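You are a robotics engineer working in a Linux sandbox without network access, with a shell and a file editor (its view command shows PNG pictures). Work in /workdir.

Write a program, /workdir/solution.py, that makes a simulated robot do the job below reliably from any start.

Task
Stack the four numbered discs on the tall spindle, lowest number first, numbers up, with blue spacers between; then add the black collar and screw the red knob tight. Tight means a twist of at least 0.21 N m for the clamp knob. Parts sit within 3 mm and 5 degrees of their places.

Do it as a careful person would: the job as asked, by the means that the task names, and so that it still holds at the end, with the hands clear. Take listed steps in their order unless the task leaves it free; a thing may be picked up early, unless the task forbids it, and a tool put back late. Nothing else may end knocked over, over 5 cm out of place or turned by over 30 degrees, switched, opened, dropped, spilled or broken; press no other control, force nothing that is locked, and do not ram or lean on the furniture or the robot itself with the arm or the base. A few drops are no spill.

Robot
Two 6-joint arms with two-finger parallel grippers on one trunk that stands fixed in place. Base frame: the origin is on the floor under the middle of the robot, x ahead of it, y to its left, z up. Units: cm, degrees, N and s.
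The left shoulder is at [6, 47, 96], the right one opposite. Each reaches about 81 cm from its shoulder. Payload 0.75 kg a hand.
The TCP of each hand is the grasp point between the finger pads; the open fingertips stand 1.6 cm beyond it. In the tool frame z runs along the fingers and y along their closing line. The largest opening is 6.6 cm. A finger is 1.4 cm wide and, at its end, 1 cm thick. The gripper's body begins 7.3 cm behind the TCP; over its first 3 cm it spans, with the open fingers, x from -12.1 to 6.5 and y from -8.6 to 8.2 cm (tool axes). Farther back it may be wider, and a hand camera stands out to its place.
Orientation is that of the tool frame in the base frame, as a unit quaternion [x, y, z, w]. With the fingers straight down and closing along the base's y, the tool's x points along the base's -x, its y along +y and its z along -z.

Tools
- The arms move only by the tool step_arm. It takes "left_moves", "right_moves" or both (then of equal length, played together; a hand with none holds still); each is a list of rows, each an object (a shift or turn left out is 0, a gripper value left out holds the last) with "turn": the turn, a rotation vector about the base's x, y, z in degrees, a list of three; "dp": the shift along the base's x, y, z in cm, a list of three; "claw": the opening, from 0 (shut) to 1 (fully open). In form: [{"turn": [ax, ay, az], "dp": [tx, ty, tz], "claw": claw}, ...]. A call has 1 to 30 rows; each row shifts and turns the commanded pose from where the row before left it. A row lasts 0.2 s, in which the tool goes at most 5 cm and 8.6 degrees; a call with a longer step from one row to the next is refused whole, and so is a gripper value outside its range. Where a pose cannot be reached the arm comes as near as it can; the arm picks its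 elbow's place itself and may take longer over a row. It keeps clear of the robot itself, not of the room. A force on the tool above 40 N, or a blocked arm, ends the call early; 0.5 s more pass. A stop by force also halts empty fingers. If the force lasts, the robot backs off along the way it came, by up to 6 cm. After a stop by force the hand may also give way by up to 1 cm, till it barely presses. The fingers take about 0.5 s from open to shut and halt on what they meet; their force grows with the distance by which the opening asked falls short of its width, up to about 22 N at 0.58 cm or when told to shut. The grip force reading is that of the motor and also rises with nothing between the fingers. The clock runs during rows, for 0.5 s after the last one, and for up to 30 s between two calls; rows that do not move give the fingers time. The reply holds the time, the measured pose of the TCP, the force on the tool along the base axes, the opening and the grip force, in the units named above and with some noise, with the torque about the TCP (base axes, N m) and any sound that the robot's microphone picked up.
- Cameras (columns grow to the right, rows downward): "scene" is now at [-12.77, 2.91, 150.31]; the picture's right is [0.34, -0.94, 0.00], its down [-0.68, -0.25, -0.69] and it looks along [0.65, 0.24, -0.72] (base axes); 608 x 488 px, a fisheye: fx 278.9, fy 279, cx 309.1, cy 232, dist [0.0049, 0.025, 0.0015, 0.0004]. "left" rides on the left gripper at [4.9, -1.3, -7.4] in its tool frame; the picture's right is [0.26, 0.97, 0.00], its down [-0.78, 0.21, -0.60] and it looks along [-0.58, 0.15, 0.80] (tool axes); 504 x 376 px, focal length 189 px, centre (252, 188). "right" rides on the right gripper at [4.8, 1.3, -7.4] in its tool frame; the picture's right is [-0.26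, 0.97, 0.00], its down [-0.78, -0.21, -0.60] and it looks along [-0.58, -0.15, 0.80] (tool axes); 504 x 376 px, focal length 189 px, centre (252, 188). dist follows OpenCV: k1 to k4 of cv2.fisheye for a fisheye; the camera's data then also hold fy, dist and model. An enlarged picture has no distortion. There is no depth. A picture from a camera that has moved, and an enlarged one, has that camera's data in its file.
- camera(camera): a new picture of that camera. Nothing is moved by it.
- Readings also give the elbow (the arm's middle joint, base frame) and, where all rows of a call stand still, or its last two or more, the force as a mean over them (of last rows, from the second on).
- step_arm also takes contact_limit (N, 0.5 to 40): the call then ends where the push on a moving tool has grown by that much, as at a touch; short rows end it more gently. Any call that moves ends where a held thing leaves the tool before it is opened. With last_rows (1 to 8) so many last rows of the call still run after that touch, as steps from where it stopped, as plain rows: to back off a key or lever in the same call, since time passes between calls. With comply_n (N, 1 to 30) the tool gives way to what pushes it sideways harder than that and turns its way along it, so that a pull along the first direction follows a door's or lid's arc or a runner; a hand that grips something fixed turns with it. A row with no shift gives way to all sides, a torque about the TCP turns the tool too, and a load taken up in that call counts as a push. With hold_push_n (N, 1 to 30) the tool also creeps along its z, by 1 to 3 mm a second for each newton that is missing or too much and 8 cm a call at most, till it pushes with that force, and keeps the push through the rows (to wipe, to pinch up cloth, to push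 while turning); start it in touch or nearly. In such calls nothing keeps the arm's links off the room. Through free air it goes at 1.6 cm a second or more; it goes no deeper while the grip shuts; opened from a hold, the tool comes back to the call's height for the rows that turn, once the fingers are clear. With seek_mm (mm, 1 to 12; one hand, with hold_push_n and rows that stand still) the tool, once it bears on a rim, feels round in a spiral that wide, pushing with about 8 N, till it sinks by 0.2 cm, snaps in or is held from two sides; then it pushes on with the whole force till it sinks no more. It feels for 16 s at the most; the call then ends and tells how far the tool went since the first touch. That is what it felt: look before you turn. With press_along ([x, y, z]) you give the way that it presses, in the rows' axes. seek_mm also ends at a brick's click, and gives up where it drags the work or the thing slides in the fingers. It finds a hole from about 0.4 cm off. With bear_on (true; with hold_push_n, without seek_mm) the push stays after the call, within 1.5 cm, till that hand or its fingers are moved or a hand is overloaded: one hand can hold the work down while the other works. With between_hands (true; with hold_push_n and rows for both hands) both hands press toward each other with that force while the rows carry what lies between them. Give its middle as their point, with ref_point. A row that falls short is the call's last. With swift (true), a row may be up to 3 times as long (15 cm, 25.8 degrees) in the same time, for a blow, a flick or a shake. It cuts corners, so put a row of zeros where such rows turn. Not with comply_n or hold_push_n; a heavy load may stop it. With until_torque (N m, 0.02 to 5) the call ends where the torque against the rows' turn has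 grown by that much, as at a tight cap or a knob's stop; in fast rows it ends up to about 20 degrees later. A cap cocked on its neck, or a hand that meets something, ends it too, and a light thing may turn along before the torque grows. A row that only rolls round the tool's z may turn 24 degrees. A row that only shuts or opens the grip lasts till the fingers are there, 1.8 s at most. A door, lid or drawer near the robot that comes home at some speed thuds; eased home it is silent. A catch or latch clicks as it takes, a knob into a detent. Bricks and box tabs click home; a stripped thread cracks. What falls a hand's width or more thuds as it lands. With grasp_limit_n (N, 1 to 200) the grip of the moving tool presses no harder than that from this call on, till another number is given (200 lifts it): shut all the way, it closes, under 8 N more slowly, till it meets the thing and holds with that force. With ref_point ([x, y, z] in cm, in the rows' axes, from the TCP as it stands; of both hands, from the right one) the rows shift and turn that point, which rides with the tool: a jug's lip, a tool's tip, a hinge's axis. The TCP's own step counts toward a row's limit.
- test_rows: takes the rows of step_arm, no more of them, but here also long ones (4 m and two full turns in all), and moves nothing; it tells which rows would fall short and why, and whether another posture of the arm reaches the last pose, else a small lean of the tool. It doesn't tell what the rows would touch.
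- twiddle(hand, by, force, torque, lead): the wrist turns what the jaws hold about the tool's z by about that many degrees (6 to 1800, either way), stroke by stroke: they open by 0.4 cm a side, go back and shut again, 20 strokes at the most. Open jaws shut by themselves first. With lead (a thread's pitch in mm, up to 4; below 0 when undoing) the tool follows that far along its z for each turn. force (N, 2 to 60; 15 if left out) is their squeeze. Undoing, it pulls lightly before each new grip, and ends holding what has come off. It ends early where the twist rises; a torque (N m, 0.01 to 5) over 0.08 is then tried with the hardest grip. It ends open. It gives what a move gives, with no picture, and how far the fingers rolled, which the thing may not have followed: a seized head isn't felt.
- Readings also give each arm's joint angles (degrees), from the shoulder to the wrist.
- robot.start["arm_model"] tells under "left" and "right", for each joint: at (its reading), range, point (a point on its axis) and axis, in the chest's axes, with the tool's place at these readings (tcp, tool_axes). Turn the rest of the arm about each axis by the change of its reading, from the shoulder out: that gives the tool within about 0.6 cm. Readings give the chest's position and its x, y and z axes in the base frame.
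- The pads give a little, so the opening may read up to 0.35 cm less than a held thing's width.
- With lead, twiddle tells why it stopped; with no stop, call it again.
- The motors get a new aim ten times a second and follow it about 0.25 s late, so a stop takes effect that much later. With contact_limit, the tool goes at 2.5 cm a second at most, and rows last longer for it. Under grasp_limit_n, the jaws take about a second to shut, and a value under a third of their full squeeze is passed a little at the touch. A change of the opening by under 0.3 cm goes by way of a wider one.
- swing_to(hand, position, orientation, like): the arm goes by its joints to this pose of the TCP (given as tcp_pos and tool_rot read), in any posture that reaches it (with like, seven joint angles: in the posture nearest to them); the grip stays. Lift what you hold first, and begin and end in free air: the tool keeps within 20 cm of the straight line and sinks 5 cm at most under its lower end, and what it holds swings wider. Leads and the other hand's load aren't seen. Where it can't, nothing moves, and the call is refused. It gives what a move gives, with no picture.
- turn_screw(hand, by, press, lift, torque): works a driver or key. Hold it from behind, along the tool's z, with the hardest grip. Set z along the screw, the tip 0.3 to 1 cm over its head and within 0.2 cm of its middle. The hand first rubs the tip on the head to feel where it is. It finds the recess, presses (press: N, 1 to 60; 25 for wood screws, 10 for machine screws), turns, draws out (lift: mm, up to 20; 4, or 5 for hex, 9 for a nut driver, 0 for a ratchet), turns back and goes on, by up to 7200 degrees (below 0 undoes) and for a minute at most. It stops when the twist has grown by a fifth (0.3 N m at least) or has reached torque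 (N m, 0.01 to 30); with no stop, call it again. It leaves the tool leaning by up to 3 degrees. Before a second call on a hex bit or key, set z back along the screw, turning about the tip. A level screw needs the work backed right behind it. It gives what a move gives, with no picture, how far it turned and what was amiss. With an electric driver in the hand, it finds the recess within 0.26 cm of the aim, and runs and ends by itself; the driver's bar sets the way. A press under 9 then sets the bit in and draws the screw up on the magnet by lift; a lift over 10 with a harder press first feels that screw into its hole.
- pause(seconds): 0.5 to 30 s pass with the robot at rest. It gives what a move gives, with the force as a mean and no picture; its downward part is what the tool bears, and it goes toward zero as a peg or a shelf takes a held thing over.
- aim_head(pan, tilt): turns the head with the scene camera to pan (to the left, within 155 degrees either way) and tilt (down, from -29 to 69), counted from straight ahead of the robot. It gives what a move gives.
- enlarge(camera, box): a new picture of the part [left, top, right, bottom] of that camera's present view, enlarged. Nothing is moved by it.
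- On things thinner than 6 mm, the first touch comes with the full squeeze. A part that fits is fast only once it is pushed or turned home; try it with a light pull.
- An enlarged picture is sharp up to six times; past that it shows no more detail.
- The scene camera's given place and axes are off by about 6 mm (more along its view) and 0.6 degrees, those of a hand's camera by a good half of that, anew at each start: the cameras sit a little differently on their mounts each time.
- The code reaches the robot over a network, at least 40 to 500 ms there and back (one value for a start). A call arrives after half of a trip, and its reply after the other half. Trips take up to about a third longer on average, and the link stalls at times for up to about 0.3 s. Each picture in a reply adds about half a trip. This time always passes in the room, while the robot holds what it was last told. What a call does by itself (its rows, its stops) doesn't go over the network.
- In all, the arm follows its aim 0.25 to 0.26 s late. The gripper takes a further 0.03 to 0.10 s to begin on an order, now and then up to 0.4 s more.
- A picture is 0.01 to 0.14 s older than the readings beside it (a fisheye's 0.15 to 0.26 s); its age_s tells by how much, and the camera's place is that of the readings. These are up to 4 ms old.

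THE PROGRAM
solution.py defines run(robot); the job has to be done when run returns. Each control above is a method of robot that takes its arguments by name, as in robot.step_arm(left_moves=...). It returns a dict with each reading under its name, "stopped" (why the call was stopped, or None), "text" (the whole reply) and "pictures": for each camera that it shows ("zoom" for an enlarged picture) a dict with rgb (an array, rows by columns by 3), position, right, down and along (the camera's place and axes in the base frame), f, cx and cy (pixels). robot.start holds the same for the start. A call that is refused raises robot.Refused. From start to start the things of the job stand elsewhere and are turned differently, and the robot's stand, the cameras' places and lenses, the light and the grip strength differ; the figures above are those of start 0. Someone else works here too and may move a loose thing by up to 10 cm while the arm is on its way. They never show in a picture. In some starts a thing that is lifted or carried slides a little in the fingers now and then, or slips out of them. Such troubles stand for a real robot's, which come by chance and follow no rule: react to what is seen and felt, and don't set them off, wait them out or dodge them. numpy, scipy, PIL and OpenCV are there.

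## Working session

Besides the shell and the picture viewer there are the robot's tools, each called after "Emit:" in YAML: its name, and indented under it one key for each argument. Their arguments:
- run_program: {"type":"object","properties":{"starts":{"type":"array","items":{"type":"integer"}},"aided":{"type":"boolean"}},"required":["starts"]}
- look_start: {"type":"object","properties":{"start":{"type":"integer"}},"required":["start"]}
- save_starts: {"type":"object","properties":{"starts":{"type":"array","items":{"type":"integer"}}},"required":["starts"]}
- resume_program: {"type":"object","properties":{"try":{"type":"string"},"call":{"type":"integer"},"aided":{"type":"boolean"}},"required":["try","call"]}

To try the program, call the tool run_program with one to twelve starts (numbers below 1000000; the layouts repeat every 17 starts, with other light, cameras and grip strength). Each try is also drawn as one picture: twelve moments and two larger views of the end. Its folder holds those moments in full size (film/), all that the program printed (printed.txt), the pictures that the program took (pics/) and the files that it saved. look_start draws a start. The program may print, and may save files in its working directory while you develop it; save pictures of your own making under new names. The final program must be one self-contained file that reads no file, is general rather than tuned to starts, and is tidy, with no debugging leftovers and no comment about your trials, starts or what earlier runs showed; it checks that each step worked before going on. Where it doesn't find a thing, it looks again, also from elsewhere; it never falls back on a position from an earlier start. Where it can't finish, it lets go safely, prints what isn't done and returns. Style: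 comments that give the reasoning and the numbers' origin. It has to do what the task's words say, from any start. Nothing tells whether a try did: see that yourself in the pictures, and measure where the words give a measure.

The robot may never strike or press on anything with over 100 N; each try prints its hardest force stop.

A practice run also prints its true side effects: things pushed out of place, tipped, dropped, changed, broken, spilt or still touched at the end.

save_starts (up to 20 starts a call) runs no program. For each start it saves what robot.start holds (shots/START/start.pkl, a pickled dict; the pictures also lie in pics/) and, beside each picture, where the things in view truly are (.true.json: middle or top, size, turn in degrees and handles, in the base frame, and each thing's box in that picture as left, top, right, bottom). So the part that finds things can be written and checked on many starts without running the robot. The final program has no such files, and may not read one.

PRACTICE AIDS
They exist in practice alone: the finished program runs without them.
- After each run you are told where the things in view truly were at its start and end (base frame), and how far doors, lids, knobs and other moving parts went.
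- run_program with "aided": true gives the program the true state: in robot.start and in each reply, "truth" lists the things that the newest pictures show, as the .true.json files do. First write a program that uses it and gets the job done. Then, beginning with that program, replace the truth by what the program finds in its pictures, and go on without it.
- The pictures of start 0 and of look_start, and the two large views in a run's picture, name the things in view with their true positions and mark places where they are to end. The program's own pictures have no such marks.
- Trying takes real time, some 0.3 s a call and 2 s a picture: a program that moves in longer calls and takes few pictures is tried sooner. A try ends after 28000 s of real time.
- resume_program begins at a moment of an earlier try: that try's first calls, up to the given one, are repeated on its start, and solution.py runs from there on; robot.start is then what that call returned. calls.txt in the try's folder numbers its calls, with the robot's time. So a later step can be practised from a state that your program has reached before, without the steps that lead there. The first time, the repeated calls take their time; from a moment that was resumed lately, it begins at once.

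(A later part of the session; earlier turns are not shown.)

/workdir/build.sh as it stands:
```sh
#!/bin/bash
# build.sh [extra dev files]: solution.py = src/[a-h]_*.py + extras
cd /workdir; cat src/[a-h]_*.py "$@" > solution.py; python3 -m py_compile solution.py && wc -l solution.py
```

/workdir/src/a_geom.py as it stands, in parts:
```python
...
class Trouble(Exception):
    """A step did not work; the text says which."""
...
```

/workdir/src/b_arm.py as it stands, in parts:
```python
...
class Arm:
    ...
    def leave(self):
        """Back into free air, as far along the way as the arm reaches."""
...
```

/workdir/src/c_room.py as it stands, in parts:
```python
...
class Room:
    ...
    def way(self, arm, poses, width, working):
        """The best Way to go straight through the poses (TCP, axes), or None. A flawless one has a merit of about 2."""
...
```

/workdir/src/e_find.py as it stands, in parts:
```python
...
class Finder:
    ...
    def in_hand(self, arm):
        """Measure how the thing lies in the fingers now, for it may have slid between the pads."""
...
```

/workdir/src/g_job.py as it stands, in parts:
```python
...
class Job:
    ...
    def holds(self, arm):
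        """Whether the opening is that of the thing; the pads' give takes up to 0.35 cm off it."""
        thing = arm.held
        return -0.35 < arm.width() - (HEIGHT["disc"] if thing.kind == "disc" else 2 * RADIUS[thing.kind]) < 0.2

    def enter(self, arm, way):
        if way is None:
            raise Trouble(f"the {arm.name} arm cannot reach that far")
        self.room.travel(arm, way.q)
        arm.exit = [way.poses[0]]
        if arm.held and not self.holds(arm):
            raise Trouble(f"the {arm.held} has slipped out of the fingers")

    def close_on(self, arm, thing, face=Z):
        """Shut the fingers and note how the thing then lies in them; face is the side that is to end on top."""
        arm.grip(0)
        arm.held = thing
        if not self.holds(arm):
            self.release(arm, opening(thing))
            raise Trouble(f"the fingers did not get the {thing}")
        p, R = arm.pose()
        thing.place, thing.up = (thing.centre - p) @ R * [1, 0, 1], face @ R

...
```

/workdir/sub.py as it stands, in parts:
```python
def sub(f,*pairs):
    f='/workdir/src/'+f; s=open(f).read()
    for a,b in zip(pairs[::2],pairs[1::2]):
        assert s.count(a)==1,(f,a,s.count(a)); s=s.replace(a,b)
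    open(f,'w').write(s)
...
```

```bash
cd /workdir && cat src/d_see.py src/e_find.py
```

```text
# ---------------------------------------------------------------- seeing

# The scene camera's stated errors: 0.6 degrees, and 0.6 cm or somewhat more.
SCENE_SPREAD = np.diag([0.7] * 3 + [0.8] * 3)
# Measured in enlargements: heights of the ends of a thing's widest part, from its middle; radius of its bore's mouth.
RIMS = {"disc": (-0.25, 0.25), "spacer": (-0.85, 0.85), "collar": (-0.55, 0.55), "knob": (-0.27, 0.62)}
BORES = {"disc": 0.28, "collar": 0.41}
# The least rating at which a thing is looked at closer: between those of pictures with it and without it. In glare the
# collar's face is as grey as the table.
LEAST = {"disc": 0.33, "spacer": 0.4, "collar": 0.15, "knob": 0.4}
LABEL = 3.55        # the number's height above a racked disc's middle
FONTS = cv2.FONT_HERSHEY_SIMPLEX, cv2.FONT_HERSHEY_COMPLEX      # without and with serifs
LAST=[]; DBG=[]


def fingers(p, R, width, margin):
    """Corner points of the two wedge-shaped fingers."""
    corners = np.array([[x * (half + margin), width / 2 + y, z] for x in (-1, 1)
                        for half, thick, z in ((0.47, 0.2, 1.6 + margin), (2.7, 3.2, -4.5), (2.7, 3.2, -7))
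                        for y in (-margin, thick + margin)])
    return [p + corners * [1, s, 1] @ R.T for s in (-1, 1)]


def slot_score(view, room, blur):
    """A function that rates camera corrections: dark lines where the slots show, and none where they are covered."""
    points = room.foot + grid(SLOTS, np.arange(-45, TABLE_END + 8, 1.2), [0])
    points = points[np.abs(view.ray(view.project(points)) @ view.R[:, 2]) > 0.4]
    bare = view.but(tone=np.zeros((2000, 2000), np.float32), centre=np.array([1000, 1000]), f=min(view.f, 600))
    covered = ~bare.without(map(hull, room.racks() + room.spindle()[:1])).shows(points)
    weight = np.where(covered | (points[:, 1] > room.foot[1] + TABLE_END), -1.5, 1)
    weight *= bare.without(map(hull, room.things() + room.spindle()[1:])).shows(points)
    points, weight = points[weight != 0].astype(np.float32), weight[weight != 0]
    pixels = view.scale(room.foot + [0, 10, 0])
    size = 2 * int(max(1.2 * pixels, 9)) + 1
    dark = cv2.morphologyEx(view.whole, cv2.MORPH_BLACKHAT, cv2.getStructuringElement(cv2.MORPH_ELLIPSE, (size, size)))
    dark = cv2.GaussianBlur(np.minimum(dark / 0.3, 1), (0, 0), blur) - 0.3 + 0 * view.tone

    def score(by):
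        q = (points - (view.C + by[:, None, 3:]).astype(np.float32)) @ (rot(by[:, :3]) @ view.R).astype(np.float32)
        return np.nan_to_num(sample(dark, view.centre + view.f * q[..., :2] / np.maximum(q[..., 2:], 1e-3))) @ weight
    return score


def arc(view, centre):
    """The edge of a racked disc's face, which looks dark, as far as it stands out of the rack."""
    out = X * np.sign(view.C[0] - centre[0])
    points, tangents = circle(centre + out * HEIGHT["disc"] / 2, out, RADIUS["disc"] - 0.08)
    free = points[:, 2] > TABLE + 3.5
    return points[free], tangents[free]


def landmarks(view, room):
    """The fixture's edges that the view should show, as (points, tangents, sign): slots first."""
    foot, ys = room.foot, (-45, TABLE_END - 1)
    slots = join(*[segment(foot + [x - s * SLOT / 2, ys[s < 0], 0], foot + [x - s * SLOT / 2, ys[s > 0], 0], 80)
                   for x in SLOTS for s in (1, -1)])
    # The foot's straight sides, anticlockwise, short of its round corners.
    plate = join(*[segment(foot + PLATE * [a + 0.75 * b, b - 0.75 * a, 1], foot + PLATE * [a - 0.75 * b, b + 0.75 * a, 1], 14)
                   for a, b in ((1, 0), (0, 1), (-1, 0), (0, -1))])
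    end = join(*[segment(foot + [x + 1, TABLE_END, 0], foot + [x + 4, TABLE_END, 0], 6) for x in SLOTS[:-1]])
    things = room.things() + room.racks()
    curves = [(slots, -1, things + room.spindle()), (plate, -1, things + room.spindle()[1:]), (end, 0, things)]
    for disc in room.loose:
        if disc.kind == "disc" and disc.axis == 0:
            nearer = [s for s in room.things(disc) if np.linalg.norm(s[0] - view.C) < np.linalg.norm(disc.centre - view.C)]
            if abs(unit(view.C - disc.centre)[0]) > 0.2:    # seen edge-on, face and rim run together
                curves.append((arc(view, disc.centre), 1, nearer))
    seen = []
    for (points, tangents), sign, solids in curves:
        keep = view.without(map(hull, solids)).shows(points) & (view.f / np.linalg.norm(points - view.C, axis=1) > 3.5)
        seen.append((points[keep], tangents[keep], sign))
    return seen


def locate(view, room, spread):
    """The camera's correction against the fixture (a Fit), or None if the picture does not bear it out."""
    start = None
    if np.linalg.norm(spread[:3]) > 0.8:
        start = search([slot_score(view, room, blur) for blur in (4, 3, 2, 1.5, 1.5, 1.5)], spread)
    curves = landmarks(view if start is None else view.moved(start), room)
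    fit = fit_edges(lambda by: [(view.moved(by), *curve) for curve in curves], spread, (5, 3, 2), start)
    wanted = np.array([len(points) for points, _, _ in curves])
    # Slots alone would fit just as well one slot over, or anywhere along them.
    if fit.hits[0] > max(0.55 * wanted[0], 40) and fit.hits[1:].sum() > max(0.35 * wanted[1:].sum(), 10):
        return fit
    return None


def find_shift(view, room):
    """How far the fixture stands from where the room has it, to a centimetre: its lines are slid over the picture."""
    shifts = grid(np.arange(-14, 14, 0.25), np.arange(-22, 22, 0.5), [0])
    score = slot_score(view, room, 1.5)(np.c_[0 * shifts, -shifts])
    for points, tangents, sign in landmarks(view, room)[1:]:
        score += sign * np.clip(view.contrast(points + shifts[:, None], tangents, 3), -0.3, 0.3).sum(1) / 0.3
    return shifts[score.argmax()]


def tinted(view, kind):
    """The picture in a tone in which that kind of thing is dark."""
    if kind in ("disc", "collar"):
        return view
    red, green, blue = np.log(cv2.GaussianBlur(view.rgb, (0, 0), 0.8) + 20).transpose(2, 0, 1)
    return view.but(tone=(red - blue if kind == "spacer" else green - red) + 0 * view.tone)


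def outline(view, kind, centre, face, n):
    """The edges of a thing as (points, tangents, sign), for one middle or many; face is its side toward the camera."""
    out, tangents = circle(np.zeros(3), face, 1, n)
    rim = centre[..., None, :] + RADIUS[kind] * out
    wall = ((view.C - rim) * out).sum(-1, keepdims=True) > 0        # where its wall shows, the lower rim bounds it
    sign = int(kind != "disc")      # steel mirrors, and can have any tone
    curves = [(rim + np.where(wall, *RIMS[kind]) * face, tangents, sign)]
    if kind in BORES:               # these two have no colour, but a bore
        points, along = circle(HEIGHT[kind] / 2 * face, face, BORES[kind], n // 3)
        curves.append((centre[..., None, :] + points, along, sign))
    if kind == "disc":              # its thin wall has two edges, which must not be mistaken for each other
        curves.append((rim + RIMS[kind][1] * face, tangents, sign))
    return curves


def rate(view, kind, centres, face, n=30, widths=(0.05, 0.15)):
    """How well each of these middles suits the picture: 1 for a clear edge all round, near and farther from it."""
    scores = []
    for points, tangents, sign in outline(view, kind, centres, face, n):
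        for width in widths:
            rise = view.contrast(points, tangents, max(width * view.scale(centres.mean(0)), 1.5))
            scores.append(np.clip(rise if sign else np.abs(rise), -0.25, 0.25) / 0.25)
    return np.concatenate(scores, -1).mean(-1)


def measure(view, kind, centres, face, shift, turn=np.eye(3) / 100, starts=5):
    """The middle and face of a thing, begun from the best of the middles offered; None if it is not there.

    The columns of shift and turn say how far it may be expected to lie from that, and which way.
    """
    view = tinted(view, kind)
    scores, fits = rate(view, kind, centres, face), []
    LAST[:]=[scores.max()]
    # A slot or a shadow can draw the best score aside, so the runners-up are tried unless the outline is plain.
    while len(fits) < starts and scores.max() > LEAST[kind] and not any(hits > 40 for hits, _, _ in fits):
        start = centres[scores.argmax()]
        pixels = view.scale(start)
        fit = fit_edges(lambda by: [(view, *curve) for curve in outline(view, kind, start + by[3:], rot(by[:3]) @ face, 60)],
                        block_diag(turn, shift), np.maximum(pixels * np.array([0.2, 0.1, 0.06]), [3, 2.5, 2]),
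                        noise=max(0.4, pixels / 80))
        fits.append((fit.hits[0], start + fit.x[3:], rot(fit.x[:3]) @ face))
        scores[np.linalg.norm(centres - start, axis=1) < 0.15] = 0
    hits, centre, face = max(fits, key=lambda fit: fit[0], default=(0, None, None))
    LAST.append(hits); LAST.append(len(fits))
    # Glare can wipe out half of the 60 points; but holes in the rig's base plate pass for the collar with 20 of them.
    return (centre, face) if hits >= (28 if kind == "collar" else 18) else None


def around(centre, axes, reach, step):
    """A grid of places about a centre, spanned by the columns of axes."""
    return centre + grid(*[np.arange(-reach, reach + 1e-6, step)] * axes.shape[1]) @ axes.T


def standing(view, kind, places):
    """The middles of all things of a kind that stand on any of these places."""
    centres, found = places + Z * HEIGHT[kind] / 2, []
    centres = centres[view.shows(centres + Z * HEIGHT[kind] / 2)]
    scores = rate(tinted(view, kind), kind, centres, Z, 15, [0.3]) if len(centres) else np.zeros(1)
    for _ in range(COUNTS[kind] + 5):
        if scores.max() < 0.28:
            break
        centre = centres[scores.argmax()]
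        seen = measure(view, kind, around(centre, np.eye(3, 2), 0.6, 0.1), Z, np.diag([0.5, 0.5, 0.02]), starts=1)
        DBG.append((kind,centre,scores.max(),list(LAST),seen))
        found += [seen[0]] if seen else []
        scores[np.linalg.norm(centres - centre, axis=1) < 1.8 * RADIUS[kind]] = 0
    return found


def glyph(ink):
    """A digit cut to its bounds and brought to one size, with zero mean and unit length."""
    x, y, w, h = cv2.boundingRect((ink > 0.5).astype(np.uint8))
    small = cv2.GaussianBlur(cv2.resize(ink[y:y + h, x:x + w], (16, 24), interpolation=cv2.INTER_AREA), (0, 0), 1)
    return unit((small - small.mean()).ravel())


def read_number(view, disc):
    """The number on a racked disc; None unless all its digits are clear."""
    across, up = np.meshgrid(np.arange(-2.4, 2.4, 0.025), np.arange(1.8, -1.8, -0.025))
    points = disc.centre - X * HEIGHT["disc"] / 2 - across[..., None] * Y + (LABEL + up[..., None]) * Z
    patch = np.nan_to_num(sample(view.rgb.mean(2), view.project(points))).astype(np.uint8)
    _, white = cv2.threshold(patch, 0, 1, cv2.THRESH_OTSU)
    # Digits are the dark islands of the right height (about 1.2 cm) in the white label.
    _, islands, boxes, _ = cv2.connectedComponentsWithStats(1 - white, connectivity=4)
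    digits = [k for k in np.argsort(boxes[:, 0]) if 30 < boxes[k, 3] < 70 and 8 < boxes[k, 2] < 60]
    text = ""
    for k in digits:
        ink, scores = glyph((islands == k).astype(np.float32)), {}
        for digit, font, weight in itertools.product("0123456789", FONTS, (7, 10)):
            model = cv2.putText(np.zeros((110, 110), np.uint8), digit, (20, 85), font, 3, 1, weight)
            scores[digit] = max(scores.get(digit, -1), ink @ glyph(model.astype(np.float32)))
        text += max(scores, key=scores.get) if max(scores.values()) > 0.6 else "?"
    return int(text) if text.isdigit() else None


class Eyes:
    """Takes pictures and gives them their true camera poses."""

    def __init__(self, room):
        self.room, self.link = room, room.link
        self.correction = np.zeros(6)       # of the scene camera's pose
        start = self.link.robot.start
        self.lenses = dict(start["pictures"])
        self.mounts = {}                    # each hand camera's place and axes in tool axes
        for arm in (room.left, room.right):
            view, (p, R) = View(start["pictures"][arm.name]), arm.read()
            self.mounts[arm.name] = (view.C - p) @ R, R.T @ view.R

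    def aim_head(self, pan, tilt):
        self.link.call("aim_head", pan=pan, tilt=tilt)
        self.lenses["scene"] = self.link.call("camera", camera="scene")["pictures"]["scene"]

    def take(self, name, C, R, points):
        """The camera's picture, enlarged to show the points if there are any."""
        if points is None:
            return self.link.call("camera", camera=name)["pictures"][name]
        lens = self.lenses[name]
        d = (points - C) @ R
        r = np.hypot(d[:, 0], d[:, 1]) + 1e-9
        angle = np.arctan2(r, d[:, 2])
        if "dist" in lens:
            off = angle * np.polyval(np.r_[lens["dist"][::-1], 1], angle ** 2)
        else:
            off = np.tan(np.minimum(angle, 1.2))
        uv = [lens["cx"], lens["cy"]] + lens["f"] * d[:, :2] * (off / r)[:, None]
        size = np.array(lens["rgb"].shape[1::-1])
        half = np.clip(np.ptp(uv, axis=0) / 2, size[0] / 14, size / 2)      # sharpness ends at six times
        middle = np.clip((uv.min(0) + uv.max(0)) / 2, half, size - half)
        box = [int(v) for v in np.r_[middle - half, middle + half]]
        return self.link.call("enlarge", camera=name, box=box)["pictures"]["zoom"]

    def scene(self, points):
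        """An enlargement from the scene camera that shows those points."""
        lens = View(self.lenses["scene"]).moved(self.correction)
        return View(self.take("scene", lens.C, lens.R, points)).moved(self.correction)

    def hand(self, arm, points=None):
        """A picture from the arm's camera."""
        (p, R), (place, axes) = arm.read(), self.mounts[arm.name]
        C, axes = arm.camera(arm.joints(), (p + R @ place, R @ axes))
        view = View(self.take(arm.name, C, axes, points))
        C, axes = arm.camera(arm.joints(), (view.C, view.R))
        return view.but(C=C, R=axes, given=(view.C, view.R))

    def sight(self, arm):
        """A picture from an empty hand, which goes into the arm's calibration; None if the fixture does not show."""
        view, q = self.hand(arm), arm.joints()
        view = view.without(fingers(*arm.pose(), arm.width(), 0.5))
        for _ in range(2):      # the search is a random one
            fit = locate(view, self.room, arm.camera_spread(q, view.given))
            if fit:
                view = view.moved(fit.x)
                arm.calibrate(q, view.given, view.C, view.R, fit.covariance)
                return view
        return None


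# ---------------------------------------------------------------- finding things

# The part of the bench that is searched, from the spindle's foot: front edge to laptop, far right to left end.
BENCH = np.array([[-10, -50], [26, TABLE_END - 1]])
# (bearing from the shoulder's side, lean, roll) of the calibration views. Rolls part the camera's mounting from the
# joints' errors, and leans part the joints from each other.
LOOKOUTS = [(0, 20, 0), (0, 20, -90), (0, 20, 90), (0, 20, 160), (45, 50, 180), (20, 35, 60), (-35, 50, 0),
            (-60, 45, 90)]


def cube(centre, half):
    return hull(block(centre - half, centre + half))


class Finder:
    """Keeps the room's picture of where things are in line with what the cameras show."""

    def __init__(self, room):
        self.room, self.eyes = room, Eyes(room)

    def fixture(self):
        """Find the spindle and the racks, correct the scene camera against them, and read the discs' numbers."""
        room, eyes = self.room, self.eyes
        room.loose = []
        for pan, tilt in ((-3, 52), (-12, 46), (8, 58)):    # first at the middle of where the hands can reach
            eyes.aim_head(pan, tilt)
            room.foot = np.array([40.0, -10.0, TABLE])
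            room.loose = [Thing("disc", centre, axis=0) for centre in room.foot + RACKS]
            shift = find_shift(eyes.scene(grid([20, 68], [-55, 38], [TABLE])), room)
            room.foot += shift
            room.loose = [Thing("disc", centre, axis=0) for centre in room.foot + RACKS]
            fit = locate(eyes.scene(room.foot + grid([-12, 18], [-12, TABLE_END], [0, 12])), room, SCENE_SPREAD)
            if fit:
                eyes.correction = fit.x
                return
        raise Trouble("the spindle and the four racked discs are not to be seen")

    def numbers(self):
        discs = [thing for thing in self.room.loose if thing.kind == "disc"]
        for disc in discs:
            label = disc.centre + LABEL * Z
            reading = read_number(self.eyes.scene(cube(label, 3)), disc)
            for arm in (self.room.left, self.room.right):
                if reading is None and self.look_from(arm, label, 0, 50, 0):
                    reading = read_number(self.eyes.hand(arm, cube(label, 3)), disc)
                    self.room.park(arm)
            disc.number = reading
        numbers = {disc.number for disc in discs}
        if None in numbers or len(numbers) < len(discs):
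            raise Trouble("the discs' numbers cannot be read")
        return sorted(discs, key=lambda disc: disc.number)

    def look_from(self, arm, target, bearing, lean, roll):
        """Point the tool at a target from about 22 cm off, leaning more if need be. False if it cannot be done."""
        bearing = np.degrees(np.arctan2(*(target - arm.shoulder)[1::-1])) + arm.side * bearing
        for more, away in itertools.product((0, 10, 20, 30), (22, 26, 30)):
            R = frame(-Z, heading(bearing + 90)) @ about("y", -lean - more) @ about("z", roll)
            options = [q for q in arm.postures(target - away * R[:, 2], R)
                       if abs(q[4]) > 12 and self.room.gaps(arm, [q], OPEN)[0] > MARGIN]
            if options:
                with contextlib.suppress(Trouble):
                    self.room.travel(arm, min(options, key=lambda q: np.abs(q - arm.joints()).sum()))
                    return True
        return False

    def calibrate(self, arm, target):
        """Look at the fixture from all round; the pictures also show parts that the discs hide from the head."""
        for lookout in LOOKOUTS * 2:
            if len(arm.sightings) < len(LOOKOUTS) and self.look_from(arm, self.room.foot + target, *lookout):
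                self.search(self.eyes.sight(arm), self.missing())
        self.room.park(arm)
        if len(arm.sightings) < 5:
            raise Trouble(f"the {arm.name} camera does not find the fixture")

    def missing(self):
        known = [thing.kind for thing in self.room.loose + self.room.stack]
        return [kind for kind, count in COUNTS.items() if known.count(kind) < count]

    def uncovered(self, view):
        """The picture without the fixture and the discs, whose dark sides and bores could pass for the collar."""
        room = self.room
        discs = [thing.solid() for thing in room.loose + room.stack if thing.kind == "disc" or thing in room.stack]
        return view.without(map(hull, discs + room.racks() + room.spindle()))

    def search(self, view, kinds):
        """Add the small parts of these kinds that the picture shows on the bench."""
        if view is None:
            return
        room, view = self.room, self.uncovered(view)
        places = room.foot + grid(*[np.arange(low, high, 0.4) for low, high in BENCH.T], [0])
        places = places[view.f / np.linalg.norm(places - view.C, axis=1) > 4.5]     # pixels to a centimetre
        for kind in kinds:
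            for centre in standing(view, kind, places):
                if all(np.linalg.norm(centre - thing.centre) > 2.5 for thing in room.loose):
                    room.loose.append(Thing(kind, centre))

    def survey(self):
        """Find the small parts anew, as they may have been moved. Those hidden from the head are kept for now."""
        room = self.room
        for arm in (room.right, room.left):
            room.park(arm)
        before, room.loose = room.loose, [thing for thing in room.loose if thing.kind == "disc"]
        for y in np.linspace(BENCH[0, 1], BENCH[1, 1] - 35, 3):
            view = self.eyes.scene(room.foot + grid(BENCH[:, 0], [y, y + 35], [0]))
            self.search(view, COUNTS)
            before = [thing for thing in before if not self.uncovered(view).shows(hull(thing.solid())).all()]
        for thing in before:
            if thing.kind in self.missing():
                room.loose.append(thing)

    def parts(self, kind):
        """The loose parts of a kind; if the head sees none, the hands go looking all over the bench."""
        room = self.room
        self.survey()
        for y, x in itertools.product((20, 2, -16, -36), (-3, 14)):
            if any(thing.kind == kind for thing in room.loose):
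                break
            target = room.foot + [x, y, 0]
            arm = room.left if target[1] > 0 else room.right
            room.park(room.other(arm))
            if self.look_from(arm, target, 0, 10, 0):
                self.search(self.eyes.hand(arm).without(fingers(*arm.pose(), arm.width(), 0.5)), [kind])
        parts = [thing for thing in room.loose if thing.kind == kind]
        if not parts:
            raise Trouble(f"no {kind} is to be seen")
        return parts

    def in_rack(self, disc):
        """Whether the disc stands in its rack. It may have rolled along the slot; its place is corrected for that."""
        room, rack = self.room, disc.home
        nearer = [thing.solid() for thing in room.loose + room.stack if thing.centre[0] < rack[0] - 1]
        view = self.eyes.scene(cube(rack, 9)).without(map(hull, nearer))
        shifts = np.arange(-4, 4, 0.05)[:, None] * Y
        points, tangents = arc(view, rack)
        rises = [view.contrast(points + shifts[:, None], tangents, width * view.scale(rack)) for width in (0.1, 0.2)]
        scores = np.clip(rises, -0.3, 0.3).mean((0, 2)) / 0.3      # 0.8 or more for a disc, under 0.3 for an empty rack
        if scores.max() > 0.5:
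            disc.centre = rack + shifts[scores.argmax()]
        return scores.max() > 0.5

    def on_table(self, arm, thing):
        """Correct a small part's place with the hand that comes for it."""
        seen = measure(self.eyes.hand(arm, cube(thing.centre, 3)), thing.kind,
                       around(thing.centre, np.eye(3, 2), 1, 0.07), Z, np.diag([0.5, 0.5, 0.02]))
        if seen is None:
            self.room.loose.remove(thing)
            arm.snags.append(arm.joints())      # it may only be glare that hides it from here
            raise Trouble(f"the {thing} is no longer where it was seen")
        thing.centre = seen[0]

    def in_hand(self, arm):
        """Measure how the thing lies in the fingers now, for it may have slid between the pads."""
        thing, (p, R) = arm.held, arm.pose()
        centre, face = p + R @ thing.place, R @ thing.up
        if thing.kind == "disc":    # its own camera sees it edge-on; it stays in the pads' plane, but can swing far in that
            seen = measure(self.eyes.scene(cube(centre, 6)), "disc", around(centre, R[:, ::2], 4.5, 0.08), face,
                           R * [0.5, 0.01, 0.5])
        else:
            seen = measure(self.eyes.hand(arm, cube(centre, 2.5)), thing.kind, around(centre, R[:, ::2], 1.5, 0.06), face,
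                           R * [0.5, 0.1, 0.5], R * [0.1, 1, 0.1])
        if seen:
            thing.place, thing.up = (seen[0] - p) @ R, seen[1] @ R
        return seen is not None

    def height_on_rod(self, kind, low, high):
        """The height of the underside of a thing of that kind on the rod, between these bounds; or None."""
        for arm in (self.room.right, self.room.left):
            self.room.park(arm)
        centres = np.array([[*self.room.foot[:2], z + HEIGHT[kind] / 2] for z in np.arange(low, high, 0.05)])
        view = self.eyes.scene(np.vstack([cube(centres[0], 4), cube(centres[-1], 4)]))
        seen = measure(view, kind, centres, Z, np.diag([0.04, 0.04, 0.5]))
        return seen and seen[0][2] - HEIGHT[kind] / 2
```

```bash
cd /workdir && cat src/x0.py src/x5.py summ.py sub.py
```

```text
import pickle,traceback,io,base64,zlib
np.set_printoptions(precision=2,suppress=True,linewidth=190)
OUT=open('log.txt','w'); LOG=[]; CALLS=[0]; NOW=[None]; STATE=None
_call=Link.call
def _counted(self,name,**k):
    CALLS[0]+=1; NOW[0]=self
    try: r=_call(self,name,**k)
    except self.robot.Refused as e:
        say('REFUSED',name,str(e)[:200]); raise
    if r.get('stopped'): say('STOPPED',name,r['stopped'][:90],*[(r[a+'_moment'],r[a+'_contact_force']) for a in('left','right') if a+'_moves' in k])
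    return r
Link.call=_counted
def say(*a): print('%.0f/%d'%(NOW[0].last['time_s'] if NOW[0] else 0,CALLS[0]),*a,file=OUT,flush=True)
def dumps(x,robot):
    class P(pickle.Pickler):
        def persistent_id(s,o):
            if o is robot: return 'robot'
            if isinstance(o,type) and globals().get(o.__name__) is o and o.__module__==__name__: return o.__name__
    f=io.BytesIO(); P(f,3).dump(x); return f.getvalue()
def ck(job,name,*more):
    L=job.link; keep=L.last; L.last={k:v for k,v in keep.items() if k not in('pictures','truth')}
    open(f'ck_{CALLS[0]}_{name}.pkl','wb').write(zlib.compress(dumps((job,more),L.robot))); L.last=keep
def restore(robot):
    class U(pickle.Unpickler):
        def persistent_load(s,i): return robot if i=='robot' else globals()[i]
    job,more=U(io.BytesIO(zlib.decompress(base64.b64decode(STATE)))).load(); NOW[0]=job.link; job.link.last.update(robot.start)
    return (job,*more)
def near(link,kind,c):
    T=[t for t in link.last.get('truth',[]) if kind in t['name']]
    return min(T,key=lambda t:np.linalg.norm(np.array(t['centre'])-c)) if T else None
def slim(x): return x and {k:(y.astype(np.uint8) if k=='rgb' else y) for k,y in x.__dict__.items() if k not in('tone','whole')}
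def tru(job,thing,c=None):
    t=near(job.link,thing.kind,thing.centre if c is None else c)
    return None if t is None else np.array(t['centre'])
def NOTE(tag,job,arm,thing,*v):
    say(tag,arm and arm.name,thing,*[round(float(x),3) if isinstance(x,(float,np.floating)) else x for x in v])
    if tag in('plan','stroke'): pass
print_=print
def print(*a,**k):
    if 'file' in k: return print_(*a,**k)
    say('PRINT',*a); print_(*a)
_m=measure; MEAS=[]; QUIET=[0]
def measure(view,kind,centres,face,shift,turn=np.eye(3)/100,**k):
    r=_m(view,kind,centres,face,shift,turn,**k)
    if not QUIET[0]:
        t=near(NOW[0],kind,centres.mean(0)); e=t and r and r[0]-t['centre']
        say('  measure',kind,np.array(LAST),r and r[0],'vs guess',r and r[0]-centres.mean(0),'err',e)
        MEAS.append((CALLS[0],cv2.imencode('.jpg',view.rgb.astype(np.uint8),[1,97])[1],{k:x for k,x in view.__dict__.items() if k not in('tone','whole','rgb')},kind,centres.astype(np.float32),face,shift,turn,r,t))
    return r
_st=standing
def standing(view,kind,places):
    QUIET[0]=1; r=_st(view,kind,places); QUIET[0]=0
    return r
def wrap(cls,name,after=None,before=None):
    f=getattr(cls,name)
    def g(self,*a,**k):
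        if before: before(self,*a)
        r=f(self,*a,**k)
        if after: after(self,r,*a)
        return r
    setattr(cls,name,g)
JOB=[None]
wrap(Finder,'fixture',lambda s,r:say('foot',s.room.foot,s.eyes.correction))
wrap(Finder,'survey',lambda s,r:say('survey',*[f'{t}{t.centre[:2]}' for t in s.room.loose if t.kind!='disc']))
wrap(Finder,'calibrate',lambda s,r,arm,t:say('calib',arm.name,len(arm.sightings),arm.errors,*[f'{t}{t.centre[:2]}' for t in s.room.loose if t.kind!='disc']))
wrap(Finder,'in_hand',lambda s,r,arm:say('in_hand',r,arm.held.place,arm.held.up,arm.width()))
wrap(Job,'close_on',lambda s,r,arm,t,*a:say('closed',arm.name,t,arm.width(),t.place))
wrap(Finder,'in_rack',lambda s,r,d:say('in_rack',d,r,d.centre-d.home))
_settle=Arm.settle
def settle(s,p,R,*a,**k):
    c=CALLS[0]
    try: _settle(s,p,R,*a,**k)
    finally:
        m=s.pose()[0]-p
        if np.linalg.norm(m)>.15: say('settle',s.name,CALLS[0]-c,m,'q',s.joints(),'dq',min([q-s.joints() for q in s.postures(p,R,9)] or [9],key=lambda d:np.abs(d).sum()),s.way,s.learnt.ravel())
Arm.settle=settle
def _ck(job,step,*a):
    E=job.finder.eyes; keep=E.lenses; E.lenses={k:dict(v,rgb=np.zeros_like(v['rgb'])) for k,v in keep.items()}
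    ck(job,step.__name__+''.join(str(x).replace(' ','') for x in a)); E.lenses=keep
wrap(Job,'retry',None,_ck)
_run=run
def run(robot):
    import time; t0=time.process_time()
    try: _run(robot)
    except Exception: say(traceback.format_exc()); print_(traceback.format_exc()[-700:])
    say('cpu',time.process_time()-t0); pickle.dump(MEAS,open('meas.pkl','wb'))
import sys,re,glob,numpy as np
for d in sorted(glob.glob(f'runs/{sys.argv[1]}_*'),key=lambda s:int(s.split('start')[1])):
    L=open(d+'/log.txt').read().splitlines(); th=[]; ev=[]; tw=[]; bad=[]
    for l in L:
        w=l.replace('[',' ').replace(']',' ').split()
        if len(w)<2: continue
        if w[1]=='rod': th.append(w[3][0]+w[2][0].replace('r',''))
        if w[1]=='cross': th[-1]+='.'
        if w[1]=='step' and 'stir' in l: th[-1]+='~'
        if w[1]=='STOPPED' and 'torque' in l: tw.append(re.findall(r'\[([^\]]*)\]',l)[0].split(',')[2].strip())
        elif w[1] in('STOPPED','PRINT','REFUSED','shift','Traceback') and 'The discs are' not in l: ev.append(l[:170])
        if w[1]=='in_hand' and w[2]=='False': ev.append(l[:60])
        if w[1]=='seated' and w[-1]!='None' and abs(float(w[-1]))>.15: ev.append(l)
    n=int(d.split('start')[1]); print(n,f'L{n%17}',' '.join(th),'| Mz',*tw,'|',L[-1][:22]); 
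    for e in ev[:int(sys.argv[2]) if sys.argv[2:] else 6]: print('    ',e)
def sub(f,*pairs):
    f='/workdir/src/'+f; s=open(f).read()
    for a,b in zip(pairs[::2],pairs[1::2]):
        assert s.count(a)==1,(f,a,s.count(a)); s=s.replace(a,b)
    open(f,'w').write(s)
def cut(f,a,b,new):
    f='/workdir/src/'+f; s=open(f).read(); assert s.count(a)==1,(f,a,s.count(a)); i=s.index(a); j=s.index(b,i) if b else len(s)
    open(f,'w').write(s[:i]+new+s[j:])
```

```bash
cd /workdir && cat > e.py <<'EOF'
from sub import *
sub('g_job.py',
'''    def enter(self, arm, way):
''','''    def check_hold(self, arm):
        if arm.held and not self.holds(arm):
            raise Trouble(f"the {arm.held} has slipped out of the fingers")

    def enter(self, arm, way):
''',
'''        arm.exit = [way.poses[0]]
        if arm.held and not self.holds(arm):
            raise Trouble(f"the {arm.held} has slipped out of the fingers")
''','''        arm.exit = [way.poses[0]]
        self.check_hold(arm)
''',
'''            if not self.holds(arm):
                raise Trouble(f"the {thing} has slipped out of the fingers")
            self.finder.in_hand(arm)
''','''            self.check_hold(arm)
            self.finder.in_hand(arm)
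''',
'''        self.room.loose.remove(thing)
        arm.leave()

    def put''','''        self.room.loose.remove(thing)
        arm.leave()
        self.check_hold(arm)

    def put''')
EOF
python3 e.py && ./build.sh src/x0.py src/x5.py
```

```text
1748 solution.py
```

Emit:
run_program:
  starts: [110,119,115,112,122,123,124,125,126,127,128,129]
  aided: true

```text
start 110: the program ran to its end; ended at 865 s after 499 calls; force stops 0; side effects: none; picture: runs/031_start110/film.png
truly, at the start (base frame, cm): numbered disc middle [46.8, -1.7, 85.8], turned -90.0 degrees; spacer middle [33.5, -24.5, 80.9], turned -90.0 degrees; numbered disc middle [34.8, 11.8, 85.8], turned -90.0 degrees; spacer middle [33.6, -32.7, 80.9], turned -90.0 degrees; numbered disc middle [34.8, -1.7, 85.8], turned -90.0 degrees; spacer middle [45.5, -47.2, 80.9], turned -132.0 degrees; numbered disc middle [46.8, 11.8, 85.8], turned -90.0 degrees; clamp collar middle [57.6, -7.4, 80.6], turned 163.0 degrees; clamp knob middle [56.5, -17.7, 81.0], turned 176.0 degrees
truly, at the end (base frame, cm): numbered disc middle [37.8, -15.6, 85.8], turned -108.0 degrees; numbered disc middle [37.8, -15.5, 88.2], turned -22.0 degrees; spacer middle [37.7, -15.5, 89.4], turned -71.0 degrees; numbered disc middle [37.8, -15.6, 90.6], turned -135.0 degrees; spacer middle [37.8, -15.5, 91.8], turned -92.0 degrees; numbered disc middle [37.8, -15.6, 93.0], turned -80.0 degrees; clamp collar middle [37.8, -15.6, 93.9], turned 161.0 degrees; clamp knob middle [37.8, -15.5, 95.5], turned 86.0 degrees
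truly, parts that move: enter key slides from 0 (shut) to 1 (open) mm: -0 at the start, -0 to -0 on the way, -0 at the end; laptop lid turns from 0 (shut) to 130 (open) degrees: 106 at the start, 106 to 106 on the way, 106 at the end
The discs are stacked and the knob is tight.

start 119: the program ran to its end; ended at 1023 s after 620 calls; force stops 0; side effects: none; picture: runs/031_start119/film.png
truly, at the start (base frame, cm): numbered disc middle [51.8, 13.3, 85.8], turned -90.0 degrees; spacer middle [49.9, -6.2, 80.9], turned -114.0 degrees; numbered disc middle [39.8, 26.8, 85.8], turned -90.0 degrees; spacer middle [50.5, -12.6, 80.9], turned 120.0 degrees; numbered disc middle [39.8, 13.3, 85.8], turned -90.0 degrees; spacer middle [40.4, -24.7, 80.9], turned 47.0 degrees; numbered disc middle [51.8, 26.8, 85.8], turned -90.0 degrees; clamp knob middle [50.2, -23.0, 81.0], turned 146.0 degrees
truly, at the end (base frame, cm): numbered disc middle [42.8, -0.6, 85.8], turned -90.0 degrees; spacer middle [42.8, -0.5, 87.0], turned -124.0 degrees; numbered disc middle [42.8, -0.6, 88.2], turned -71.0 degrees; spacer middle [42.8, -0.5, 89.4], turned 99.0 degrees; numbered disc middle [42.8, -0.5, 90.6], turned -47.0 degrees; spacer middle [42.8, -0.5, 91.8], turned 11.0 degrees; numbered disc middle [42.8, -0.5, 93.0], turned -69.0 degrees; clamp collar middle [42.7, -0.5, 93.9], turned -94.0 degrees; clamp knob middle [42.8, -0.5, 95.5], turned 56.0 degrees
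truly, parts that move: enter key slides from 0 (shut) to 1 (open) mm: -0 at the start, -0 to -0 on the way, -0 at the end
the fingers did not get the knob; trying again
The discs are stacked and the knob is tight.

start 115: the program ran to its end; ended at 902 s after 530 calls; force stops 0; side effects: none; picture: runs/031_start115/film.png
truly, at the start (base frame, cm): numbered disc middle [56.8, 3.3, 85.8], turned -90.0 degrees; spacer middle [43.5, -19.5, 80.9], turned -90.0 degrees; numbered disc middle [44.8, 16.8, 85.8], turned -90.0 degrees; spacer middle [43.5, -25.7, 80.9], turned -90.0 degrees; numbered disc middle [44.8, 3.3, 85.8], turned -90.0 degrees; spacer middle [45.4, -33.8, 80.9], turned 146.0 degrees; numbered disc middle [56.8, 16.8, 85.8], turned -90.0 degrees; clamp collar middle [53.7, -19.1, 80.6], turned -74.0 degrees; clamp knob middle [52.6, -35.6, 81.0], turned -35.0 degrees
truly, at the end (base frame, cm): numbered disc middle [47.8, -10.5, 85.8], turned -90.0 degrees; spacer middle [47.8, -10.5, 87.0], turned -120.0 degrees; numbered disc middle [47.8, -10.6, 88.2], turned -58.0 degrees; spacer middle [47.8, -10.5, 89.4], turned -151.0 degrees; numbered disc middle [47.8, -10.6, 90.6], turned -90.0 degrees; spacer middle [47.8, -10.4, 91.8], turned 35.0 degrees; numbered disc middle [47.8, -10.6, 93.0], turned -103.0 degrees; clamp collar middle [47.8, -10.5, 93.9], turned -86.0 degrees; clamp knob middle [47.8, -10.5, 95.5], turned 66.0 degrees
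truly, parts that move: enter key slides from 0 (shut) to 1 (open) mm: -0 at the start, -0 to -0 on the way, -0 at the end
The discs are stacked and the knob is tight.

start 112: the program ran to its end; ended at 1061 s after 544 calls; force stops 0; side effects: none; picture: runs/031_start112/film.png
truly, at the start (base frame, cm): numbered disc middle [46.8, 8.3, 85.8], turned -90.0 degrees; spacer middle [33.5, -14.5, 80.9], turned -90.0 degrees; numbered disc middle [34.8, 21.8, 85.8], turned -90.0 degrees; spacer middle [36.0, -22.5, 80.9], turned 60.0 degrees; numbered disc middle [34.8, 8.3, 85.8], turned -90.0 degrees; spacer middle [44.7, -35.4, 80.9], turned 133.0 degrees; numbered disc middle [46.8, 21.8, 85.8], turned -90.0 degrees; clamp collar middle [43.3, -14.5, 80.6], turned 94.0 degrees; clamp knob middle [41.0, 5.1, 81.0], turned -23.0 degrees
truly, at the end (base frame, cm): numbered disc middle [37.8, -5.5, 85.8], turned -90.0 degrees; spacer middle [37.8, -5.5, 87.0], turned -112.0 degrees; numbered disc middle [37.8, -5.6, 88.2], turned -57.0 degrees; spacer middle [37.8, -5.5, 89.4], turned -22.0 degrees; numbered disc middle [37.8, -5.6, 90.6], turned -156.0 degrees; spacer middle [37.8, -5.5, 91.8], turned -90.0 degrees; numbered disc middle [37.8, -5.5, 93.0], turned -139.0 degrees; clamp collar middle [37.8, -5.6, 93.9], turned -49.0 degrees; clamp knob middle [37.8, -5.5, 95.5], turned 148.0 degrees
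truly, parts that move: enter key slides from 0 (shut) to 1 (open) mm: -0 at the start, -0 to -0 on the way, -0 at the end
The discs are stacked and the knob is tight.

start 122: the program ran to its end; ended at 1080 s after 523 calls; force stops 0; side effects: none; picture: runs/031_start122/film.png
truly, at the start (base frame, cm): numbered disc middle [51.8, -1.7, 85.8], turned -90.0 degrees; spacer middle [38.5, -24.5, 80.9], turned -90.0 degrees; numbered disc middle [39.8, 11.8, 85.8], turned -90.0 degrees; spacer middle [37.4, -34.6, 80.9], turned -178.0 degrees; numbered disc middle [39.8, -1.7, 85.8], turned -90.0 degrees; spacer middle [37.3, -45.3, 80.9], turned -31.0 degrees; numbered disc middle [51.8, 11.8, 85.8], turned -90.0 degrees; clamp collar middle [53.4, -29.3, 80.6], turned 59.0 degrees; clamp knob middle [37.7, -12.7, 81.0], turned 172.0 degrees
truly, at the end (base frame, cm): numbered disc middle [42.8, -15.5, 85.8], turned -60.0 degrees; numbered disc middle [42.9, -15.5, 88.2], turned -53.0 degrees; spacer middle [42.8, -15.5, 89.4], turned -159.0 degrees; numbered disc middle [42.8, -15.5, 90.6], turned -153.0 degrees; spacer middle [42.8, -15.5, 91.8], turned 8.0 degrees; numbered disc middle [42.8, -15.5, 93.0], turned -75.0 degrees; clamp collar middle [42.8, -15.5, 93.9], turned 79.0 degrees; clamp knob middle [42.8, -15.5, 95.5], turned 1.0 degrees
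truly, parts that move: enter key slides from 0 (shut) to 1 (open) mm: -0 at the start, -0 to -0 on the way, -0 at the end
the right arm stopped in row 8 (right hand): the held thing left the tool; the commanded pose is now the measured one; trying again
The discs are stacked and the knob is tight.

start 123: the program ran to its end; ended at 1045 s after 511 calls; force stops 0; side effects: none; picture: runs/031_start123/film.png
truly, at the start (base frame, cm): numbered disc middle [51.8, -6.7, 85.8], turned -90.0 degrees; spacer middle [38.6, -31.0, 80.9], turned -90.0 degrees; numbered disc middle [39.8, 6.8, 85.8], turned -90.0 degrees; spacer middle [38.5, -35.7, 80.9], turned -90.0 degrees; numbered disc middle [39.8, -6.7, 85.8], turned -90.0 degrees; spacer middle [38.5, -41.9, 80.9], turned -90.0 degrees; numbered disc middle [51.8, 6.8, 85.8], turned -90.0 degrees; clamp collar middle [49.6, -18.0, 80.6], turned 120.0 degrees; clamp knob middle [45.3, -33.1, 81.0], turned 26.0 degrees
truly, at the end (base frame, cm): numbered disc middle [42.8, -20.5, 85.8], turned -136.0 degrees; spacer middle [42.8, -20.5, 87.0], turned -69.0 degrees; numbered disc middle [42.8, -20.5, 88.2], turned -44.0 degrees; spacer middle [42.8, -20.5, 89.4], turned -63.0 degrees; numbered disc middle [42.8, -20.6, 90.6], turned 164.0 degrees; spacer middle [42.8, -20.5, 91.8], turned -65.0 degrees; numbered disc middle [42.8, -20.6, 93.0], turned -90.0 degrees; clamp collar middle [42.8, -20.5, 93.9], turned 100.0 degrees; clamp knob middle [42.8, -20.5, 95.5], turned -21.0 degrees
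truly, parts that move: enter key slides from 0 (shut) to 1 (open) mm: -0 at the start, -0 to -0 on the way, -0 at the end
the knob is no longer where it was seen; trying again
The discs are stacked and the knob is tight.

start 124: the program ran to its end; ended at 852 s after 499 calls; force stops 0; side effects: none; picture: runs/031_start124/film.png
truly, at the start (base frame, cm): numbered disc middle [56.8, -1.7, 85.8], turned -90.0 degrees; spacer middle [43.5, -24.5, 80.9], turned -90.0 degrees; numbered disc middle [44.8, 11.8, 85.8], turned -90.0 degrees; spacer middle [43.5, -30.7, 80.9], turned -90.0 degrees; numbered disc middle [44.8, -1.7, 85.8], turned -90.0 degrees; spacer middle [43.5, -36.9, 80.9], turned -90.0 degrees; numbered disc middle [56.8, 11.8, 85.8], turned -90.0 degrees; clamp collar middle [60.4, -25.2, 80.6], turned -88.0 degrees; clamp knob middle [58.7, -33.4, 81.0], turned 175.0 degrees
truly, at the end (base frame, cm): numbered disc middle [47.8, -15.6, 85.8], turned -128.0 degrees; spacer middle [47.8, -15.5, 87.0], turned -111.0 degrees; numbered disc middle [47.8, -15.6, 88.2], turned -65.0 degrees; spacer middle [47.9, -15.5, 89.4], turned -91.0 degrees; numbered disc middle [47.8, -15.5, 90.6], turned -144.0 degrees; spacer middle [47.8, -15.5, 91.8], turned 159.0 degrees; numbered disc middle [47.8, -15.6, 93.0], turned -105.0 degrees; clamp collar middle [47.8, -15.5, 93.9], turned -69.0 degrees; clamp knob middle [47.8, -15.5, 95.5], turned 120.0 degrees
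truly, parts that move: enter key slides from 0 (shut) to 1 (open) mm: -0 at the start, -0 to -0 on the way, -0 at the end
The discs are stacked and the knob is tight.

start 125: the program ran to its end; ended at 924 s after 521 calls; force stops 0; side effects: none; picture: runs/031_start125/film.png
truly, at the start (base frame, cm): numbered disc middle [51.8, 3.3, 85.8], turned -90.0 degrees; spacer middle [38.5, -19.5, 80.9], turned -90.0 degrees; numbered disc middle [39.8, 16.8, 85.8], turned -90.0 degrees; spacer middle [38.5, -25.7, 80.9], turned -90.0 degrees; numbered disc middle [39.8, 3.3, 85.8], turned -90.0 degrees; spacer middle [37.4, -38.3, 80.9], turned -126.0 degrees; numbered disc middle [51.8, 16.8, 85.8], turned -90.0 degrees; clamp knob middle [56.1, -37.6, 81.0], turned -119.0 degrees
truly, at the end (base frame, cm): numbered disc middle [42.8, -10.6, 85.8], turned -91.0 degrees; spacer middle [42.8, -10.5, 87.0], turned -100.0 degrees; numbered disc middle [42.8, -10.5, 88.2], turned -41.0 degrees; spacer middle [42.8, -10.5, 89.4], turned -81.0 degrees; numbered disc middle [42.8, -10.6, 90.6], turned -124.0 degrees; spacer middle [42.8, -10.5, 91.8], turned -97.0 degrees; numbered disc middle [42.8, -10.5, 93.0], turned -60.0 degrees; clamp collar middle [42.8, -10.5, 93.9], turned 26.0 degrees; clamp knob middle [42.8, -10.5, 95.5], turned -116.0 degrees
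truly, parts that move: enter key slides from 0 (shut) to 1 (open) mm: -0 at the start, -0 to -0 on the way, -0 at the end
The discs are stacked and the knob is tight.

start 126: the program ran to its end; ended at 899 s after 515 calls; force stops 0; side effects: none; picture: runs/031_start126/film.png
truly, at the start (base frame, cm): numbered disc middle [41.8, -1.7, 85.8], turned -90.0 degrees; spacer middle [28.5, -24.5, 80.9], turned -90.0 degrees; numbered disc middle [29.8, 11.8, 85.8], turned -90.0 degrees; spacer middle [26.9, -29.2, 80.9], turned -95.0 degrees; numbered disc middle [29.8, -1.7, 85.8], turned -90.0 degrees; spacer middle [27.1, -38.5, 80.9], turned -12.0 degrees; numbered disc middle [41.8, 11.8, 85.8], turned -90.0 degrees; clamp collar middle [34.2, 5.1, 80.6], turned 22.0 degrees; clamp knob middle [40.4, -19.1, 81.0], turned -17.0 degrees
truly, at the end (base frame, cm): numbered disc middle [32.8, -15.5, 85.8], turned -122.0 degrees; numbered disc middle [32.8, -15.5, 88.2], turned -113.0 degrees; spacer middle [32.8, -15.5, 87.0], turned -65.0 degrees; numbered disc middle [32.8, -15.6, 90.6], turned -139.0 degrees; spacer middle [32.8, -15.5, 89.4], turned 18.0 degrees; numbered disc middle [32.8, -15.5, 93.0], turned -91.0 degrees; clamp collar middle [32.8, -15.5, 93.9], turned 11.0 degrees; clamp knob middle [32.8, -15.5, 95.5], turned -94.0 degrees
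truly, parts that move: enter key slides from 0 (shut) to 1 (open) mm: -0 at the start, -0 to -0 on the way, -0 at the end
The discs are stacked and the knob is tight.

start 127: the program ran to its end; ended at 789 s after 476 calls; force stops 0; side effects: none; picture: runs/031_start127/film.png
truly, at the start (base frame, cm): numbered disc middle [46.8, -1.7, 85.8], turned -90.0 degrees; spacer middle [33.5, -24.5, 80.9], turned -90.0 degrees; numbered disc middle [34.8, 11.8, 85.8], turned -90.0 degrees; spacer middle [33.6, -32.7, 80.9], turned -90.0 degrees; numbered disc middle [34.8, -1.7, 85.8], turned -90.0 degrees; spacer middle [45.6, -47.2, 80.9], turned -132.0 degrees; numbered disc middle [46.8, 11.8, 85.8], turned -90.0 degrees; clamp collar middle [57.6, -7.4, 80.6], turned 163.0 degrees; clamp knob middle [56.5, -17.7, 81.0], turned 176.0 degrees
truly, at the end (base frame, cm): numbered disc middle [37.8, -15.6, 85.8], turned -106.0 degrees; numbered disc middle [37.8, -15.5, 88.2], turned -38.0 degrees; spacer middle [37.8, -15.5, 89.4], turned -70.0 degrees; numbered disc middle [37.9, -15.5, 90.6], turned -134.0 degrees; spacer middle [37.8, -15.5, 91.8], turned -82.0 degrees; numbered disc middle [37.8, -15.5, 93.0], turned -79.0 degrees; clamp collar middle [37.8, -15.5, 93.9], turned 162.0 degrees; clamp knob middle [37.8, -15.5, 95.5], turned 133.0 degrees
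truly, parts that move: enter key slides from 0 (shut) to 1 (open) mm: -0 at the start, -0 to -0 on the way, -0 at the end; laptop lid turns from 0 (shut) to 130 (open) degrees: 106 at the start, 106 to 106 on the way, 106 at the end
The discs are stacked and the knob is tight.

start 128: the program ran to its end; ended at 807 s after 508 calls; force stops 0; side effects: none; picture: runs/031_start128/film.png
truly, at the start (base frame, cm): numbered disc middle [46.8, -1.7, 85.8], turned -90.0 degrees; spacer middle [35.3, -25.9, 80.9], turned -115.0 degrees; numbered disc middle [34.8, 11.8, 85.8], turned -90.0 degrees; spacer middle [35.8, -31.7, 80.9], turned -98.0 degrees; numbered disc middle [34.8, -1.7, 85.8], turned -90.0 degrees; spacer middle [33.6, -43.2, 80.9], turned -118.0 degrees; numbered disc middle [46.8, 11.8, 85.8], turned -90.0 degrees; clamp collar middle [51.0, -19.6, 80.6], turned 173.0 degrees; clamp knob middle [48.3, -11.7, 81.0], turned 18.0 degrees
truly, at the end (base frame, cm): numbered disc middle [37.8, -15.5, 85.8], turned -109.0 degrees; spacer middle [37.8, -15.5, 87.0], turned -95.0 degrees; numbered disc middle [37.8, -15.5, 88.2], turned -41.0 degrees; spacer middle [37.8, -15.5, 89.4], turned -79.0 degrees; numbered disc middle [37.7, -15.5, 90.6], turned -129.0 degrees; spacer middle [37.8, -15.5, 91.8], turned -79.0 degrees; numbered disc middle [37.8, -15.5, 93.0], turned -80.0 degrees; clamp collar middle [37.8, -15.6, 93.9], turned -179.0 degrees; clamp knob middle [37.8, -15.5, 95.5], turned 55.0 degrees
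truly, parts that move: enter key slides from 0 (shut) to 1 (open) mm: -0 at the start, -0 to -0 on the way, -0 at the end
The discs are stacked and the knob is tight.

start 129: the program ran to its end; ended at 1106 s after 529 calls; force stops 0; side effects: none; picture: runs/031_start129/film.png
truly, at the start (base frame, cm): numbered disc middle [46.8, 8.3, 85.8], turned -90.0 degrees; spacer middle [33.5, -14.5, 80.9], turned -90.0 degrees; numbered disc middle [34.8, 21.8, 85.8], turned -90.0 degrees; spacer middle [36.0, -22.5, 80.9], turned 60.0 degrees; numbered disc middle [34.8, 8.3, 85.8], turned -90.0 degrees; spacer middle [44.7, -35.4, 80.9], turned 133.0 degrees; numbered disc middle [46.8, 21.8, 85.8], turned -90.0 degrees; clamp collar middle [43.3, -14.5, 80.6], turned 94.0 degrees; clamp knob middle [41.0, 5.1, 81.0], turned -23.0 degrees
truly, at the end (base frame, cm): numbered disc middle [37.8, -5.5, 85.8], turned -90.0 degrees; spacer middle [37.8, -5.5, 87.0], turned -37.0 degrees; numbered disc middle [37.8, -5.6, 88.2], turned -52.0 degrees; spacer middle [37.8, -5.5, 89.4], turned -146.0 degrees; numbered disc middle [37.8, -5.5, 90.6], turned -154.0 degrees; spacer middle [37.8, -5.5, 91.8], turned -78.0 degrees; numbered disc middle [37.9, -5.5, 93.0], turned -50.0 degrees; clamp collar middle [37.8, -5.5, 93.9], turned 83.0 degrees; clamp knob middle [37.8, -5.5, 95.5], turned 35.0 degrees
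truly, parts that move: enter key slides from 0 (shut) to 1 (open) mm: -0 at the start, -0 to -0 on the way, -0 at the end
the spacer is no longer where it was seen; trying again
The discs are stacked and the knob is tight.
```

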